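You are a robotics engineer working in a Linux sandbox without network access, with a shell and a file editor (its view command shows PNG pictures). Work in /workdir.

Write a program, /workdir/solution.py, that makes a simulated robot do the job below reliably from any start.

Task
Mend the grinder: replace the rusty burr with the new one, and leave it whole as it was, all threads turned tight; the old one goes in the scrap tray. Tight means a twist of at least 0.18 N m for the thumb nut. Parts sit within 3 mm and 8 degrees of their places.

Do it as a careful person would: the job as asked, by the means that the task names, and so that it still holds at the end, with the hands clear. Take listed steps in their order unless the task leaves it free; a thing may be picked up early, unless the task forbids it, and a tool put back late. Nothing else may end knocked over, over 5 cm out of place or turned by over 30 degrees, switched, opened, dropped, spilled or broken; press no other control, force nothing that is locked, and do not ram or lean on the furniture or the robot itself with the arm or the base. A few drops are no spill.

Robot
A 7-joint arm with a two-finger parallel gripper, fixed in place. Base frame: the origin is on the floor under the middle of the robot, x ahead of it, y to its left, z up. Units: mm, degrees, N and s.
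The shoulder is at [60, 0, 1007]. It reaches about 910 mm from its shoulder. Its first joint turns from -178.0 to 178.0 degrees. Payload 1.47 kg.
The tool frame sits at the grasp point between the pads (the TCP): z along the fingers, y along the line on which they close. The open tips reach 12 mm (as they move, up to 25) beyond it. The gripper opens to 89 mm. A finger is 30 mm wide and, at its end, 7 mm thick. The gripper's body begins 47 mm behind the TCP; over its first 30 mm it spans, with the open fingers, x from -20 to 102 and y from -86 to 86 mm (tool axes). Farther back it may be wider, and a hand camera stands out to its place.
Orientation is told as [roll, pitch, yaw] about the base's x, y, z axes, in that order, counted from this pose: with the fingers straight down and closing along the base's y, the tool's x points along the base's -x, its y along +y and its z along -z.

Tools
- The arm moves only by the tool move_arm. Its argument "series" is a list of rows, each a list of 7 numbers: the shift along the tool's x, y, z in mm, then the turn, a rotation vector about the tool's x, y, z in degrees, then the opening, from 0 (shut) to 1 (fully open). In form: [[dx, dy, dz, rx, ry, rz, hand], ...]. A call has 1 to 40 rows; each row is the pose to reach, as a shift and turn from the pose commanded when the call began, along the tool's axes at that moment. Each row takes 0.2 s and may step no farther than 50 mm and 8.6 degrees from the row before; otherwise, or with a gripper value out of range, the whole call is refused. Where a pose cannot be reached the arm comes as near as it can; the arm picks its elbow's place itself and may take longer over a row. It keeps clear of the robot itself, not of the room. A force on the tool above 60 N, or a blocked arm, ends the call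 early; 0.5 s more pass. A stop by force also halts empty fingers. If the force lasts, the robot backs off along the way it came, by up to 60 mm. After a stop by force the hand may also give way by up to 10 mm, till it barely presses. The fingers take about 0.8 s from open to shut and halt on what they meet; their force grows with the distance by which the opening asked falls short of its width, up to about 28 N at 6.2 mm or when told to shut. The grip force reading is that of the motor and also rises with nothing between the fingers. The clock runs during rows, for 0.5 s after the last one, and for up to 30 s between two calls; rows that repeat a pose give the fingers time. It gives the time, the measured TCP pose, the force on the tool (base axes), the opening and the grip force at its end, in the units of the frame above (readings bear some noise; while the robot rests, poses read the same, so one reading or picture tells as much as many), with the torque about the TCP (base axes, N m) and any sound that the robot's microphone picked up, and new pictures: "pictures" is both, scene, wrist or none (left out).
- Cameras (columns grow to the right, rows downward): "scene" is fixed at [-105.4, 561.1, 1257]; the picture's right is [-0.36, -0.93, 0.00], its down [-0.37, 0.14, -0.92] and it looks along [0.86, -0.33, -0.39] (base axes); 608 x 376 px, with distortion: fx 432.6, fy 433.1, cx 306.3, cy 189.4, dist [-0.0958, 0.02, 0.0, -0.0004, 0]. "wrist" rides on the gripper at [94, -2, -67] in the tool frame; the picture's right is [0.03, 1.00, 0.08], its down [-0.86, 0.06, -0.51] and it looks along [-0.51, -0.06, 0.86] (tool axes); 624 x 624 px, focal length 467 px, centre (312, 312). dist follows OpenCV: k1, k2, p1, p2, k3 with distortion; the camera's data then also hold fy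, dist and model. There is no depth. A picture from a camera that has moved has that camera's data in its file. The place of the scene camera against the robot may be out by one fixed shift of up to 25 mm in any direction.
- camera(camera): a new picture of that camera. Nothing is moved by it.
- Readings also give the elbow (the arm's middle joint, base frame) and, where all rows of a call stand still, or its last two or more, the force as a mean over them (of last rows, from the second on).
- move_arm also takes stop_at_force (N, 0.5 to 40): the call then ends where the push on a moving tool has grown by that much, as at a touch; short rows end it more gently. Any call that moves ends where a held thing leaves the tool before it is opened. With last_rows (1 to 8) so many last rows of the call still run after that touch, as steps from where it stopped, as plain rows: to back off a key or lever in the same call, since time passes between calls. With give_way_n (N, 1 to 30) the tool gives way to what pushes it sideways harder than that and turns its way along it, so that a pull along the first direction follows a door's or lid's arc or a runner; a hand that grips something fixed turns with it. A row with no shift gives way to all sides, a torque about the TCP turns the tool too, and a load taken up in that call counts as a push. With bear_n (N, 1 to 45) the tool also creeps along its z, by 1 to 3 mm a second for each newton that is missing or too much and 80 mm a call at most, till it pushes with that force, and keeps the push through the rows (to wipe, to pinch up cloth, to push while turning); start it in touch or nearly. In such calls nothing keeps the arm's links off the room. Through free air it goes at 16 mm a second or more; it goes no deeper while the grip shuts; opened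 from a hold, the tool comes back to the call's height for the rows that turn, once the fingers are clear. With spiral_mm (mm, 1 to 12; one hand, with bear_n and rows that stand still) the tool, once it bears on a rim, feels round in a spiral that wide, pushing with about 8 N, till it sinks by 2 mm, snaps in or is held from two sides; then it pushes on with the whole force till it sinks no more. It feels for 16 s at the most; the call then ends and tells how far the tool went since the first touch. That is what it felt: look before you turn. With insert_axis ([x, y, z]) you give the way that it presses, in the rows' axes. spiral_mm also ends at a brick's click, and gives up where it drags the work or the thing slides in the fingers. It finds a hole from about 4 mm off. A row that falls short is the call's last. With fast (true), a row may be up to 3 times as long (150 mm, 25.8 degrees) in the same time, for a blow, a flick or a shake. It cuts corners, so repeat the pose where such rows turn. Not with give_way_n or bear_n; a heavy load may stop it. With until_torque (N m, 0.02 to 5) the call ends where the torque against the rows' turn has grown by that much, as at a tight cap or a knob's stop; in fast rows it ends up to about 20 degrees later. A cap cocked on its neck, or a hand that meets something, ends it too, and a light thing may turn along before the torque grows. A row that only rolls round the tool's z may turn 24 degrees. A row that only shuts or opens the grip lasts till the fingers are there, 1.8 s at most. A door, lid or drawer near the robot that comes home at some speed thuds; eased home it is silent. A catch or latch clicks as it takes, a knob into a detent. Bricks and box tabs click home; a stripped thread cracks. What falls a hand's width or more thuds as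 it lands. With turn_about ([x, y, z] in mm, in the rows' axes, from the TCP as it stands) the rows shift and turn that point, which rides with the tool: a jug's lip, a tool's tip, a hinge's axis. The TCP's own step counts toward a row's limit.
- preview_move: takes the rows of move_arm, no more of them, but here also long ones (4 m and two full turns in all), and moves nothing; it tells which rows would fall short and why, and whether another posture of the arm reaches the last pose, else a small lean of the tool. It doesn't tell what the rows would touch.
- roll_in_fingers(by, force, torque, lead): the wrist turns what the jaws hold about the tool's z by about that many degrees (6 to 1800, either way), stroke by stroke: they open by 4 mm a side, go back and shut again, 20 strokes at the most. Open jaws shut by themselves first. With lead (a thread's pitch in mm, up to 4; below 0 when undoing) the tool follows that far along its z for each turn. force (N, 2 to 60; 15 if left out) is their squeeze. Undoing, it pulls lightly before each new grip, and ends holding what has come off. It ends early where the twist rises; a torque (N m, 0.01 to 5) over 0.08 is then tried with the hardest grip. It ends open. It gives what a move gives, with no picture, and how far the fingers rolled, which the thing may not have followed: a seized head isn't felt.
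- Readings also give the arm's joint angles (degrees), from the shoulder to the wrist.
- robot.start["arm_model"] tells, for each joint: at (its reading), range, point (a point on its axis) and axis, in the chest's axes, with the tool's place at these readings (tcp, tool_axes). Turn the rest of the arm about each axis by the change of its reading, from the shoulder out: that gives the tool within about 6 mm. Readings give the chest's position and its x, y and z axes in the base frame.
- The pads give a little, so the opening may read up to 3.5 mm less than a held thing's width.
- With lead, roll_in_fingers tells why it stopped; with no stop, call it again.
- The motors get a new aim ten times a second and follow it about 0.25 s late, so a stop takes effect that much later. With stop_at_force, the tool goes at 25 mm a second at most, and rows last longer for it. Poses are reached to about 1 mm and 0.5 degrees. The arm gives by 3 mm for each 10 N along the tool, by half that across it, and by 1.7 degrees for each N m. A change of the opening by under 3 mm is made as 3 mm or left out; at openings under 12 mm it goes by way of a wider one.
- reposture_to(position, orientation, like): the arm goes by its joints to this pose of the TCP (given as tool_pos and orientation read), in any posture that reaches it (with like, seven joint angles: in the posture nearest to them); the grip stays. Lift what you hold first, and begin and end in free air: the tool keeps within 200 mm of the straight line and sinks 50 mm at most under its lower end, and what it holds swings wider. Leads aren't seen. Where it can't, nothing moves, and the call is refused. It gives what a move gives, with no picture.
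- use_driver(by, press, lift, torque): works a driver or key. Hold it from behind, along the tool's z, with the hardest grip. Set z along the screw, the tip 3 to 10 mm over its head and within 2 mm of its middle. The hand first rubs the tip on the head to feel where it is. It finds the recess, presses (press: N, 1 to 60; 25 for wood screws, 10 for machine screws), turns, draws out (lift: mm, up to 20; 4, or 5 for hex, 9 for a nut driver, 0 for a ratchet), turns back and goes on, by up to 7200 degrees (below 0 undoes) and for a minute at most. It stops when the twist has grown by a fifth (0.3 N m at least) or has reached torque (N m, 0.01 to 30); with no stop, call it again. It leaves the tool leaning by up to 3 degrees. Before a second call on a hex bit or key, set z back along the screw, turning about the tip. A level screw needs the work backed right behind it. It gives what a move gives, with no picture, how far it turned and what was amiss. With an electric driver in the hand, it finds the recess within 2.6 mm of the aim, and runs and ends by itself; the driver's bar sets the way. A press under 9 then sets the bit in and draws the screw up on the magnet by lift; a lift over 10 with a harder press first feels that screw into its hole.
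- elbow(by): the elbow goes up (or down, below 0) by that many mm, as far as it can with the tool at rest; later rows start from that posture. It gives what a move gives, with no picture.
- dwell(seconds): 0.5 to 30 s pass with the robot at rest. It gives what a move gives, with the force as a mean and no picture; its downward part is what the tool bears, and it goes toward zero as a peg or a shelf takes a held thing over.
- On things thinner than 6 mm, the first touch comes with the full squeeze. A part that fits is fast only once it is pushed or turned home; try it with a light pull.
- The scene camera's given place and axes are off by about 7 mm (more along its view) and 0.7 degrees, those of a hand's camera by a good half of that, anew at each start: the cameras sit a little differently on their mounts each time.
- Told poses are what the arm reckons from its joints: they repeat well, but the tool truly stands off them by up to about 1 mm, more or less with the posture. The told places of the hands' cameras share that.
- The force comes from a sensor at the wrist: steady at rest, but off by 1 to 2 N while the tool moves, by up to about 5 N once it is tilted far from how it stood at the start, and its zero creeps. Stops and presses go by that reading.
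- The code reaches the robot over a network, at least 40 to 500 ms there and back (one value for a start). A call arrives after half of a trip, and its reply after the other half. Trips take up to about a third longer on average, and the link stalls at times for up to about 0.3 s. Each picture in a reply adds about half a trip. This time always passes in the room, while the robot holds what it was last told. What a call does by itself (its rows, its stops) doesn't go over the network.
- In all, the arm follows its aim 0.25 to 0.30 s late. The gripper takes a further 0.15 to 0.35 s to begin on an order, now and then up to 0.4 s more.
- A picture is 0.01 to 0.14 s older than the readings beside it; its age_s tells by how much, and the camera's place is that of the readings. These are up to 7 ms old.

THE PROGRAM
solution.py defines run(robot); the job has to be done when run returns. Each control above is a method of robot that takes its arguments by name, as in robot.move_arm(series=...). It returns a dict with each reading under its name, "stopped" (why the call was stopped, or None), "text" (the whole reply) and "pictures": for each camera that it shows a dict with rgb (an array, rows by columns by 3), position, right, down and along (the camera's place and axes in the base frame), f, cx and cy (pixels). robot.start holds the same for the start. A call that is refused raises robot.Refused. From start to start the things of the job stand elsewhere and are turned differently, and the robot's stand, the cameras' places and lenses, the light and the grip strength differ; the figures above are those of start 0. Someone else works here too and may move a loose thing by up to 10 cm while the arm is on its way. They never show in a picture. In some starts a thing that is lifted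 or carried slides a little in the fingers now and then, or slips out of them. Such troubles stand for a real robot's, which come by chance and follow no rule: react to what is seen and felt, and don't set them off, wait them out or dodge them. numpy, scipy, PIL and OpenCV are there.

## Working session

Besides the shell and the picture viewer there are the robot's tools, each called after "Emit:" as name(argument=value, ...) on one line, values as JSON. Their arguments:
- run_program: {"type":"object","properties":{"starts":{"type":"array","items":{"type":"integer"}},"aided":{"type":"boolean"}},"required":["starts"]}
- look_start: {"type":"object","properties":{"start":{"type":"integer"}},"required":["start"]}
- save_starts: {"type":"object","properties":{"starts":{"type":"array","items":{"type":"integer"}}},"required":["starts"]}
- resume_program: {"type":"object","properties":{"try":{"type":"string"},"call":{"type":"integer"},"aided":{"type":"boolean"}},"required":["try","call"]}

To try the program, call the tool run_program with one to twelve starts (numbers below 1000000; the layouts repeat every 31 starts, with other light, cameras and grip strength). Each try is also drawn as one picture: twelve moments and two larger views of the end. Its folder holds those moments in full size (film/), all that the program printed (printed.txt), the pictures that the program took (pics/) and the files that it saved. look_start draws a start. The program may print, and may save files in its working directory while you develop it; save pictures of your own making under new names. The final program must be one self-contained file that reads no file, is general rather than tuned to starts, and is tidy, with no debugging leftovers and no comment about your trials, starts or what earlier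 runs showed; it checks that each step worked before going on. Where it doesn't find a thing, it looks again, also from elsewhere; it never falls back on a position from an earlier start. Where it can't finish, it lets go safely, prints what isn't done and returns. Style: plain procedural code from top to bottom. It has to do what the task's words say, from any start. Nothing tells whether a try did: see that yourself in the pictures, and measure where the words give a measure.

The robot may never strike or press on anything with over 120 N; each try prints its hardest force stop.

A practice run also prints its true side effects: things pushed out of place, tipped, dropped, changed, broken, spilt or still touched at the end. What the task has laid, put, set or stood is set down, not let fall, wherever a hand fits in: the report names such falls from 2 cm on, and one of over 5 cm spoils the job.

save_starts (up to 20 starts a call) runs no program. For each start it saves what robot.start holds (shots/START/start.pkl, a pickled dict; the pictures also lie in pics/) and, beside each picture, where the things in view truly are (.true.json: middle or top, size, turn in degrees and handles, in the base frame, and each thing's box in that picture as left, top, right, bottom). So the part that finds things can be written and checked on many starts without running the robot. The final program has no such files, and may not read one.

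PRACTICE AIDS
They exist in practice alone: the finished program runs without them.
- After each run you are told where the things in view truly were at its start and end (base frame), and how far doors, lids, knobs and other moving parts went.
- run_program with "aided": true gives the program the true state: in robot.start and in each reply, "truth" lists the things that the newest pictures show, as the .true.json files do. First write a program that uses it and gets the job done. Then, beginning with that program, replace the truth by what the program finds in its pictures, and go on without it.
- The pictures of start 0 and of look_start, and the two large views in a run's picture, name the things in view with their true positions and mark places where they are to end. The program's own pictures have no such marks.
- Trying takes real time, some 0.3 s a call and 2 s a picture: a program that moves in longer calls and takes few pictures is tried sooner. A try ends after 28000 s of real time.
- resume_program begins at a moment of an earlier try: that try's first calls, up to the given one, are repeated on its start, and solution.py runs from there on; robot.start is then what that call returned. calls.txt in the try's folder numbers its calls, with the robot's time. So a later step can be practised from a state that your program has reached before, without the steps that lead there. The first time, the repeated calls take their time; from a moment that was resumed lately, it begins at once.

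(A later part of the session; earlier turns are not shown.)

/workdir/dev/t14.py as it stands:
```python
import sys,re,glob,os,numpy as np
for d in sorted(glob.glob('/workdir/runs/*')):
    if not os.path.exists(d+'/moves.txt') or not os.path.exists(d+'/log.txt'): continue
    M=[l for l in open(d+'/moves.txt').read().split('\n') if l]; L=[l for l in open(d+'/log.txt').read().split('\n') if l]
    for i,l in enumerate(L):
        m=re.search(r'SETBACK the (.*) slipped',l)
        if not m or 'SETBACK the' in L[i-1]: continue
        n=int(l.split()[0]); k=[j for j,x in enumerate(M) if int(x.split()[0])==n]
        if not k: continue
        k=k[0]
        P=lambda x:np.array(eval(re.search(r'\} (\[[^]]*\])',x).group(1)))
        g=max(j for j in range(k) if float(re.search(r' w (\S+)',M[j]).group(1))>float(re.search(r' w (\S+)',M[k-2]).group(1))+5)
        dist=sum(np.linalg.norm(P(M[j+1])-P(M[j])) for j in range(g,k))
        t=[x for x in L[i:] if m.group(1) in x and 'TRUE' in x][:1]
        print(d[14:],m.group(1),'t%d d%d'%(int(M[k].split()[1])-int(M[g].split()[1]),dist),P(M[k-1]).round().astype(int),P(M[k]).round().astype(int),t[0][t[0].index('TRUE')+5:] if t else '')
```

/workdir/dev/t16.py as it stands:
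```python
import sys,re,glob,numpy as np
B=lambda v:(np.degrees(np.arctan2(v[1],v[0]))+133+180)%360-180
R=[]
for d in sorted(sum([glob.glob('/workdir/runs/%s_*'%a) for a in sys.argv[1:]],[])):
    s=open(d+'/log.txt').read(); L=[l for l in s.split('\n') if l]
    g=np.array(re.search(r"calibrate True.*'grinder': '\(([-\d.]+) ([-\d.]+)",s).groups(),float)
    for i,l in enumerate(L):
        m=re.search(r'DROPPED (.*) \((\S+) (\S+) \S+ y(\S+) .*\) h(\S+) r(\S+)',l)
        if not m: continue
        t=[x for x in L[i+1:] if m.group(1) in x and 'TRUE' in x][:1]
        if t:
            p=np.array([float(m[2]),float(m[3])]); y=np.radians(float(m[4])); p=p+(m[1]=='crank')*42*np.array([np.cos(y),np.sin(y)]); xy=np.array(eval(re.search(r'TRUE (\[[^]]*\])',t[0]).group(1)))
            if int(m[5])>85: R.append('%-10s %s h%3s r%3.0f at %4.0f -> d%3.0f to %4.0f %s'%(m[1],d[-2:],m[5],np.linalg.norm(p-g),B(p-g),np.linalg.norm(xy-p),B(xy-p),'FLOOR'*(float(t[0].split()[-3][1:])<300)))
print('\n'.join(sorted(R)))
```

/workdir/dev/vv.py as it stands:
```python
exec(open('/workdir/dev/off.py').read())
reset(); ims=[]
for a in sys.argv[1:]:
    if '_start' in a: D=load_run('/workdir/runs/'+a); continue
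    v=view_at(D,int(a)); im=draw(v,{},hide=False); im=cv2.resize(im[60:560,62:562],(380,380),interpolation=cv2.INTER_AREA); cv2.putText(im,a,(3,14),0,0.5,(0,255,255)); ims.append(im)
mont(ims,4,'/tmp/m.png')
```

Emit:
run_program(starts=[88,91,92,96,97,98,99,100,101,102,103,104], aided=true)

```text
start 88: the program ran to its end; ended at 545 s after 265 calls; force stops 0; side effects: mill nut on the floor; picture: runs/054_start88/film.png
truly, at the start (base frame, mm): coffee grinder middle [423.0, 556.0, 833.0], turned -28.0 degrees; new burr middle [487.0, 311.0, 761.0], turned 2.0 degrees; hopper middle [425.0, 560.0, 861.0], turned -28.0 degrees; crank middle [464.0, 539.0, 915.0], turned -28.0 degrees; thumb nut middle [425.0, 560.0, 916.0], turned -28.0 degrees; mill scrap top [736.0, 127.0, 752.0], turned -27.0 degrees
truly, at the end (base frame, mm): coffee grinder middle [423.0, 556.0, 833.0], turned -28.0 degrees; new burr middle [487.0, 311.0, 761.0], turned 2.0 degrees; hopper middle [224.0, 570.0, 781.0], turned -26.0 degrees; crank middle [555.0, 425.0, 761.0], turned 49.0 degrees; thumb nut middle [221.0, 284.0, 20.0], turned 18.0 degrees; rusty burr middle [425.0, 560.0, 841.0], turned -28.0 degrees; mill scrap top [736.0, 127.0, 752.0], turned -27.0 degrees
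drop thumb nut
Moving the crank first: the thumb nut is nowhere to be seen.
drop crank
Moving the hopper first: the thumb nut is nowhere to be seen.
Giving up: the thumb nut is nowhere to be seen.
Not done: thumb nut to the open bench, thumb nut to the open bench, thumb nut to the bench, crank to the bench, hopper to the bench, rusty burr to the tray, new burr to the shaft, hopper to the shaft, crank to the shaft, thumb nut to the shaft, tighten the thumb nut, last look.

start 91: the program ran to its end; ended at 1115 s after 582 calls; force stops 0; side effects: none; picture: runs/054_start91/film.png
truly, at the start (base frame, mm): coffee grinder middle [624.0, 363.0, 835.0], turned -20.0 degrees; new burr middle [443.0, 458.0, 761.0], turned 5.0 degrees; hopper middle [626.0, 367.0, 863.0], turned -20.0 degrees; crank middle [669.0, 351.0, 919.0], turned -20.0 degrees; thumb nut middle [626.0, 367.0, 920.0], turned -20.0 degrees; mill scrap top [740.0, 109.0, 751.0], turned -62.0 degrees
truly, at the end (base frame, mm): coffee grinder middle [625.0, 363.0, 835.0], turned -20.0 degrees; new burr middle [626.0, 367.0, 843.0], turned -5.0 degrees; hopper middle [626.0, 368.0, 863.0], turned -21.0 degrees; crank middle [668.0, 350.0, 918.0], turned -22.0 degrees; thumb nut middle [626.0, 367.0, 920.0], turned -178.0 degrees; rusty burr middle [741.0, 110.0, 765.0], turned -166.0 degrees; mill scrap top [739.0, 109.0, 751.0], turned -62.0 degrees; scrap tray middle [739.0, 109.0, 760.0], turned -62.0 degrees
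drop hopper
drop rusty burr
drop rusty burr
The thumb nut is tightened to 0.29 N m.
The grinder is mended.

start 92: the program ran to its end; ended at 931 s after 542 calls; force stops 0; side effects: mill burr worn was dropped, not set down; picture: runs/054_start92/film.png
truly, at the start (base frame, mm): coffee grinder middle [550.0, 458.0, 820.0], turned -36.0 degrees; new burr middle [459.0, 363.0, 749.0], turned 6.0 degrees; hopper middle [552.0, 461.0, 847.0], turned -36.0 degrees; crank middle [588.0, 435.0, 900.0], turned -36.0 degrees; thumb nut middle [552.0, 461.0, 903.0], turned 139.0 degrees; rusty burr middle [552.0, 461.0, 828.0], turned -36.0 degrees; mill scrap top [568.0, 288.0, 740.0], turned 33.0 degrees
truly, at the end (base frame, mm): coffee grinder middle [550.0, 458.0, 820.0], turned -36.0 degrees; new burr middle [459.0, 363.0, 749.0], turned 6.0 degrees; hopper middle [344.0, 457.0, 768.0], turned -33.0 degrees; crank middle [639.0, 143.0, 747.0], turned 8.0 degrees; thumb nut middle [324.0, 581.0, 748.0], turned -120.0 degrees; rusty burr middle [494.0, 338.0, 750.0], turned -8.0 degrees; mill scrap top [570.0, 280.0, 740.0], turned 29.0 degrees; scrap tray middle [570.0, 280.0, 748.0], turned 29.0 degrees
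drop thumb nut
drop crank
drop rusty burr
Moving the new burr first: the hand has no room at the rusty burr.
Trying again: the fingers don't get down beside the new burr.
Trying again: the fingers don't get down beside the new burr.
Trying again: the fingers don't get down beside the new burr.
Trying again: the fingers don't get down beside the new burr.
Trying again: the fingers don't get down beside the new burr.
Trying again: the fingers don't get down beside the new burr.
Trying again: the fingers don't get down beside the new burr.
Trying again: the fingers don't get down beside the new burr.
Trying again: the fingers don't get down beside the new burr.
Trying again: the fingers don't get down beside the new burr.
Trying again: the fingers don't get down beside the new burr.
Trying again: the fingers don't get down beside the new burr.
Trying again: the fingers don't get down beside the new burr.
Trying again: the fingers don't get down beside the new burr.
Trying again: the fingers don't get down beside the new burr.
Trying again: the fingers don't get down beside the new burr.
Trying again: the fingers don't get down beside the new burr.
Trying again: the fingers don't get down beside the new burr.
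Giving up: the new burr could not be brought to the open bench.
Not done: new burr to the open bench, rusty burr to the tray, new burr to the shaft, hopper to the shaft, crank to the shaft, thumb nut to the shaft, tighten the thumb nut, last look.

start 96: the program ran to its end; ended at 1238 s after 672 calls; force stops 0; side effects: none; picture: runs/054_start96/film.png
truly, at the start (base frame, mm): coffee grinder middle [673.0, 305.0, 812.0], turned -15.0 degrees; new burr middle [537.0, 425.0, 743.0], turned 33.0 degrees; hopper middle [674.0, 308.0, 838.0], turned -15.0 degrees; crank middle [716.0, 297.0, 886.0], turned -15.0 degrees; thumb nut middle [674.0, 308.0, 892.0], turned 28.0 degrees; rusty burr middle [674.0, 308.0, 819.0], turned -15.0 degrees; mill scrap top [768.0, 113.0, 734.0], turned -59.0 degrees
truly, at the end (base frame, mm): coffee grinder middle [672.0, 304.0, 812.0], turned -15.0 degrees; new burr middle [673.0, 308.0, 819.0], turned 80.0 degrees; hopper middle [673.0, 307.0, 838.0], turned 162.0 degrees; crank middle [714.0, 295.0, 889.0], turned -18.0 degrees; thumb nut middle [673.0, 308.0, 890.0], turned 34.0 degrees; rusty burr middle [768.0, 113.0, 747.0], turned -22.0 degrees; mill scrap top [768.0, 113.0, 734.0], turned -59.0 degrees; scrap tray middle [768.0, 113.0, 743.0], turned -59.0 degrees
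drop crank
drop hopper
drop new burr
The thumb nut is tightened to 0.31 N m.
The grinder is mended.

start 97: the program ran to its end; ended at 1208 s after 569 calls; force stops 0; side effects: none; picture: runs/054_start97/film.png
truly, at the start (base frame, mm): coffee grinder middle [472.0, 374.0, 822.0], turned -52.0 degrees; new burr middle [491.0, 573.0, 751.0], turned -122.0 degrees; hopper middle [475.0, 377.0, 849.0], turned -52.0 degrees; crank middle [503.0, 342.0, 900.0], turned -52.0 degrees; thumb nut middle [475.0, 377.0, 904.0], turned 29.0 degrees; mill scrap top [722.0, 105.0, 742.0], turned -47.0 degrees
truly, at the end (base frame, mm): coffee grinder middle [472.0, 375.0, 822.0], turned -52.0 degrees; new burr middle [476.0, 377.0, 829.0], turned -76.0 degrees; hopper middle [475.0, 378.0, 849.0], turned -52.0 degrees; crank middle [502.0, 342.0, 902.0], turned -53.0 degrees; thumb nut middle [475.0, 377.0, 903.0], turned 159.0 degrees; rusty burr middle [723.0, 103.0, 755.0], turned -160.0 degrees; mill scrap top [722.0, 105.0, 742.0], turned -47.0 degrees
drop hopper
drop rusty burr
drop new burr
The thumb nut is tightened to 0.36 N m.
The grinder is mended.

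start 98: the program ran to its end; ended at 1022 s after 537 calls; force stops 0; side effects: none; picture: runs/054_start98/film.png
truly, at the start (base frame, mm): coffee grinder middle [444.0, 572.0, 826.0], turned -133.0 degrees; new burr middle [338.0, 463.0, 758.0], turned -33.0 degrees; hopper middle [447.0, 569.0, 851.0], turned -133.0 degrees; crank middle [417.0, 538.0, 900.0], turned -133.0 degrees; thumb nut middle [447.0, 569.0, 905.0], turned 73.0 degrees; rusty burr middle [447.0, 569.0, 833.0], turned -133.0 degrees; mill scrap top [608.0, 127.0, 749.0], turned -42.0 degrees
truly, at the end (base frame, mm): coffee grinder middle [444.0, 572.0, 826.0], turned -133.0 degrees; new burr middle [446.0, 570.0, 833.0], turned -37.0 degrees; hopper middle [447.0, 570.0, 851.0], turned -134.0 degrees; crank middle [416.0, 541.0, 902.0], turned -136.0 degrees; thumb nut middle [447.0, 570.0, 903.0], turned -178.0 degrees; rusty burr middle [609.0, 126.0, 762.0], turned -3.0 degrees; mill scrap top [609.0, 126.0, 749.0], turned -42.0 degrees
drop thumb nut
drop rusty burr
drop rusty burr
The thumb nut is tightened to 0.31 N m.
The grinder is mended.

start 99: the program ran to its end; ended at 972 s after 510 calls; force stops 0; side effects: none; picture: runs/054_start99/film.png
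truly, at the start (base frame, mm): coffee grinder middle [594.0, 362.0, 837.0], turned -44.0 degrees; new burr middle [326.0, 384.0, 761.0], turned -120.0 degrees; hopper middle [597.0, 365.0, 866.0], turned -44.0 degrees; crank middle [631.0, 332.0, 920.0], turned -44.0 degrees; thumb nut middle [597.0, 365.0, 925.0], turned 11.0 degrees; rusty burr middle [597.0, 366.0, 845.0], turned -44.0 degrees; mill scrap top [683.0, 135.0, 752.0], turned -38.0 degrees
truly, at the end (base frame, mm): coffee grinder middle [594.0, 363.0, 837.0], turned -44.0 degrees; new burr middle [597.0, 365.0, 845.0], turned -135.0 degrees; hopper middle [598.0, 366.0, 866.0], turned -44.0 degrees; crank middle [629.0, 332.0, 922.0], turned -46.0 degrees; thumb nut middle [597.0, 366.0, 924.0], turned 132.0 degrees; rusty burr middle [684.0, 134.0, 765.0], turned -30.0 degrees; mill scrap top [683.0, 135.0, 752.0], turned -38.0 degrees; leaflet middle [765.0, 506.0, 874.0], turned -39.0 degrees; scrap tray middle [683.0, 135.0, 760.0], turned -38.0 degrees
drop rusty burr
drop new burr
The thumb nut is tightened to 0.28 N m.
The grinder is mended.

start 100: the program ran to its end; ended at 1100 s after 547 calls; force stops 0; side effects: none; picture: runs/054_start100/film.png
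truly, at the start (base frame, mm): coffee grinder middle [497.0, 335.0, 827.0], turned -41.0 degrees; new burr middle [302.0, 379.0, 751.0], turned -56.0 degrees; hopper middle [500.0, 338.0, 856.0], turned -41.0 degrees; crank middle [535.0, 308.0, 912.0], turned -41.0 degrees; thumb nut middle [500.0, 338.0, 913.0], turned -41.0 degrees; rusty burr middle [500.0, 338.0, 835.0], turned -41.0 degrees; mill scrap top [747.0, -49.0, 742.0], turned -45.0 degrees
truly, at the end (base frame, mm): coffee grinder middle [497.0, 335.0, 827.0], turned -41.0 degrees; new burr middle [499.0, 339.0, 835.0], turned -61.0 degrees; hopper middle [500.0, 339.0, 856.0], turned -42.0 degrees; crank middle [534.0, 307.0, 912.0], turned -43.0 degrees; thumb nut middle [500.0, 338.0, 913.0], turned -71.0 degrees; rusty burr middle [748.0, -48.0, 755.0], turned -67.0 degrees; mill scrap top [747.0, -49.0, 742.0], turned -45.0 degrees
drop thumb nut
drop crank
drop rusty burr
The thumb nut is tightened to 0.30 N m.
The grinder is mended.

start 101: the program ran to its end; ended at 1033 s after 550 calls; force stops 0; side effects: none; picture: runs/054_start101/film.png
truly, at the start (base frame, mm): coffee grinder middle [551.0, 351.0, 824.0], turned -130.0 degrees; new burr middle [351.0, 378.0, 753.0], turned 176.0 degrees; hopper middle [554.0, 348.0, 851.0], turned -130.0 degrees; crank middle [526.0, 314.0, 902.0], turned -130.0 degrees; thumb nut middle [554.0, 348.0, 907.0], turned 22.0 degrees; rusty burr middle [554.0, 348.0, 832.0], turned -130.0 degrees; mill scrap top [648.0, 147.0, 745.0], turned -29.0 degrees
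truly, at the end (base frame, mm): coffee grinder middle [552.0, 351.0, 824.0], turned -130.0 degrees; new burr middle [555.0, 348.0, 832.0], turned 151.0 degrees; hopper middle [555.0, 349.0, 851.0], turned -130.0 degrees; crank middle [527.0, 315.0, 904.0], turned -130.0 degrees; thumb nut middle [555.0, 348.0, 906.0], turned -74.0 degrees; rusty burr middle [651.0, 147.0, 757.0], turned -151.0 degrees; mill scrap top [649.0, 147.0, 745.0], turned -29.0 degrees; leaflet middle [735.0, 566.0, 865.0], turned -29.0 degrees; scrap tray middle [649.0, 147.0, 753.0], turned -29.0 degrees
drop thumb nut
Trying again: the fingers missed the new burr.
drop new burr
drop crank
The thumb nut is tightened to 0.31 N m.
The grinder is mended.

start 102: the program ran to its end; ended at 1223 s after 579 calls; force stops 0; side effects: none; picture: runs/054_start102/film.png
truly, at the start (base frame, mm): coffee grinder middle [600.0, 387.0, 815.0], turned -58.0 degrees; new burr middle [360.0, 676.0, 745.0], turned 66.0 degrees; hopper middle [603.0, 389.0, 842.0], turned -58.0 degrees; crank middle [626.0, 352.0, 893.0], turned -58.0 degrees; thumb nut middle [603.0, 389.0, 896.0], turned 77.0 degrees; rusty burr middle [603.0, 389.0, 823.0], turned -58.0 degrees; mill scrap top [714.0, 138.0, 736.0], turned -58.0 degrees
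truly, at the end (base frame, mm): coffee grinder middle [600.0, 387.0, 815.0], turned -58.0 degrees; new burr middle [604.0, 389.0, 823.0], turned 25.0 degrees; hopper middle [603.0, 389.0, 842.0], turned -58.0 degrees; crank middle [625.0, 353.0, 894.0], turned -59.0 degrees; thumb nut middle [603.0, 389.0, 895.0], turned 31.0 degrees; rusty burr middle [715.0, 138.0, 749.0], turned -66.0 degrees; mill scrap top [714.0, 138.0, 736.0], turned -58.0 degrees; leaflet middle [806.0, 494.0, 868.0], turned -40.0 degrees; scrap tray middle [714.0, 138.0, 744.0], turned -58.0 degrees
drop new burr
drop new burr
drop thumb nut
The thumb nut is tightened to 0.28 N m.
The grinder is mended.

start 103: the program ran to its end; ended at 577 s after 293 calls; force stops 0; side effects: mill crank on the floor; picture: runs/054_start103/film.png
truly, at the start (base frame, mm): coffee grinder middle [582.0, 356.0, 833.0], turned -114.0 degrees; new burr middle [380.0, 427.0, 760.0], turned 72.0 degrees; hopper middle [586.0, 354.0, 861.0], turned -114.0 degrees; crank middle [568.0, 313.0, 916.0], turned -114.0 degrees; thumb nut middle [586.0, 354.0, 918.0], turned -114.0 degrees; rusty burr middle [586.0, 354.0, 841.0], turned -114.0 degrees; mill scrap top [668.0, 107.0, 750.0], turned -45.0 degrees
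truly, at the end (base frame, mm): coffee grinder middle [582.0, 356.0, 833.0], turned -114.0 degrees; new burr middle [351.0, 411.0, 760.0], turned 92.0 degrees; hopper middle [356.0, 545.0, 783.0], turned -12.0 degrees; crank middle [459.0, -284.0, 18.0], turned -69.0 degrees; thumb nut middle [633.0, 1083.0, 748.0], turned 106.0 degrees; rusty burr middle [586.0, 355.0, 841.0], turned -114.0 degrees; mill scrap top [668.0, 107.0, 750.0], turned -45.0 degrees
Trying again: the thumb nut slipped out of the fingers.
Moving the crank first: the thumb nut is nowhere to be seen.
Trying again: the crank catches on its way up.
drop crank
Moving the hopper first: the crank is nowhere to be seen.
drop hopper
Giving up: the crank is nowhere to be seen.
Not done: crank to the open bench, crank to the bench, thumb nut to the open bench, thumb nut to the bench, crank to the bench, hopper to the bench, rusty burr to the tray, new burr to the shaft, hopper to the shaft, crank to the shaft, thumb nut to the shaft, tighten the thumb nut, last look.

start 104: the program ran to its end; ended at 524 s after 267 calls; force stops 0; side effects: mill nut on the floor; picture: runs/054_start104/film.png
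truly, at the start (base frame, mm): coffee grinder middle [427.0, 342.0, 818.0], turned -49.0 degrees; new burr middle [309.0, 497.0, 748.0], turned -46.0 degrees; hopper middle [430.0, 344.0, 845.0], turned -49.0 degrees; crank middle [458.0, 312.0, 897.0], turned -49.0 degrees; thumb nut middle [430.0, 344.0, 898.0], turned -49.0 degrees; rusty burr middle [430.0, 344.0, 825.0], turned -49.0 degrees; mill scrap top [661.0, 98.0, 739.0], turned -36.0 degrees
truly, at the end (base frame, mm): coffee grinder middle [427.0, 342.0, 818.0], turned -49.0 degrees; new burr middle [309.0, 497.0, 748.0], turned -46.0 degrees; hopper middle [623.0, 284.0, 767.0], turned -50.0 degrees; crank middle [192.0, 565.0, 756.0], turned -43.0 degrees; thumb nut middle [287.0, -129.0, 7.0], turned 147.0 degrees; rusty burr middle [430.0, 344.0, 825.0], turned -49.0 degrees; mill scrap top [661.0, 98.0, 739.0], turned -36.0 degrees
drop thumb nut
Moving the crank first: the thumb nut is nowhere to be seen.
Moving the hopper first: the thumb nut is nowhere to be seen.
Giving up: the thumb nut is nowhere to be seen.
Not done: thumb nut to the open bench, thumb nut to the open bench, thumb nut to the bench, crank to the bench, hopper to the bench, rusty burr to the tray, new burr to the shaft, hopper to the shaft, crank to the shaft, thumb nut to the shaft, tighten the thumb nut, last look.
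```

```bash
cd /workdir && python3 dev/t16.py 054; python3 dev/t14.py | grep 054_; grep -n -A3 "transfer crank" runs/054_start103/log.txt | head -5 | cut -c1-150; grep -n -B2 -A8 "grasp crank" runs/054_start103/log.txt | head -14 | cut -c1-150; grep -n "feel True" runs/054_start92/log.txt | tail -18 | awk '{printf "%s ",$0; if(NR%2==0) print ""}' | cut -c1-220 | head -5; n=$(grep -m1 -n "transfer new burr" runs/054_start92/log.txt | awk -F: '{print $2}' | awk '{print $1}'); python3 dev/vv.py 054_start92 $((n+4)) || python3 dev/vv.py 054_start92 $((n+2)) ||  python3 dev/vv.py 054_start92 $((n+3))
```

```text
crank      00 h187 r  4 at  123 -> d228 to   97 
crank      03 h182 r 35 at    9 -> d619 to   33 FLOOR
crank      88 h130 r134 at   90 -> d 90 to -159 
hopper     03 h 91 r 96 at  -83 -> d203 to  -88 
hopper     97 h177 r 42 at  -93 -> d135 to -101 
new burr   01 h169 r 51 at  -69 -> d156 to  -62 
new burr   02 h 91 r 56 at  -95 -> d  1 to  -26 
new burr   02 h109 r 48 at  -93 -> d  5 to   -7 
new burr   96 h 92 r125 at  -88 -> d 10 to  110 
new burr   99 h115 r 49 at  -52 -> d  8 to   19 
rusty burr 00 h189 r  1 at  164 -> d  1 to  -56 
rusty burr 91 h 94 r103 at  -29 -> d 87 to  -81 
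rusty burr 91 h112 r132 at   67 -> d 37 to   41 
rusty burr 92 h 90 r 82 at   49 -> d 78 to  -15 
rusty burr 99 h188 r 11 at   62 -> d 33 to   62 
thumb nut  01 h140 r 53 at  -83 -> d 46 to -140 
thumb nut  02 h172 r126 at  -32 -> d 30 to   75 
thumb nut  04 h194 r 14 at   74 -> d485 to   25 FLOOR
thumb nut  88 h145 r 79 at   32 -> d274 to   -1 FLOOR
thumb nut  92 h102 r 84 at  -57 -> d179 to  -83 
58:157   280  > transfer crank bench
59-160   290    track grinder True q0.86 (586.3 354.6 747.4 y66.6 t0.0) TRUE [582.0, 356.0] z746.0 y-114.0 t0
60-160   290    track crank True q0.50 (586.3 354.6 893.6 y-113.4 t2.3) TRUE [567.0, 311.0] z884.0 y-114.0 t7
61-163   296    feel False tool-target [0.4 0.2 0.5] F [-0.6, -0.5, 0.9]
--
61-163   296    feel False tool-target [0.4 0.2 0.5] F [-0.6, -0.5, 0.9]
62-164   298    feel False tool-target [-0.5 -0.1 -0.4] F [-0.7, -0.7, 1.0]
63:168   303    grasp crank w 24.1 q0.73 hold [-2.9  0.  23.9] [  1.  -10.5  -0.1] TRUE [567.0, 312.0] z885.0 y-114.0 t7
64-169   305    feel True tool-target [ -0.5  -0.9 -34.9] F [-6.8, -6.0, 2.8]
65-169   305    > free_the_hand
66-170   309      feel False tool-target [1.8 3.4 0.3] F [-0.6, -0.5, 0.5]
67-170   309      > set_down
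68-174   321        check_hold q0.04 hold [-2.9  0.  23.9] [  1.  -10.5  -0.1] (476.0 570.4 778.6 y-97.2 t6.6) TRUE [567.0, 311.0] z883.0 y-114.0 t8
69-175   323        feel False tool-target [-1.  -1.9 -0.1] F [-0.8, -0.2, 0.5]
70-176   326        feel True tool-target [-1.1 -1.9 14.3] F [-0.8, -0.3, 1.3]
71-178   329    > search crank
--
81-197   374    feel False tool-target [ 0.1  0.8 -0.1] F [-0.6, -0.1, 0.9]
82-198   376    feel False tool-target [-0.6  0.1  0.2] F [-0.6, 0.1, 1.0]
99:218   390    feel True tool-target [0.5 1.1 0.9] F [-0.4, 0.0, 0.2] 107:238   423    feel True tool-target [-1.  -0.6  7.3] F [-1.4, -0.7, 4.6] 
114:257   454    feel True tool-target [-0.4  0.6  0.7] F [-0.9, 0.2, 0.7] 122:277   487    feel True tool-target [0.4 0.2 7.3] F [-0.8, -0.2, 2.4] 
130:296   518    feel True tool-target [0.4 0.9 7. ] F [-0.5, 0.4, 0.0] 138:314   549    feel True tool-target [-0.4  0.   7.3] F [0.0, -0.1, 1.1] 
146:333   581    feel True tool-target [-0.5 -0.3  6.8] F [-0.4, 0.3, 0.2] 154:351   611    feel True tool-target [-0.3  0.2  7.2] F [-0.4, 0.3, 0.2] 
162:370   643    feel True tool-target [0.3 0.3 7.3] F [-0.6, 0.0, 0.6] 169:387   673    feel True tool-target [0.  0.2 0.6] F [-0.7, 0.0, 0.2] 
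```

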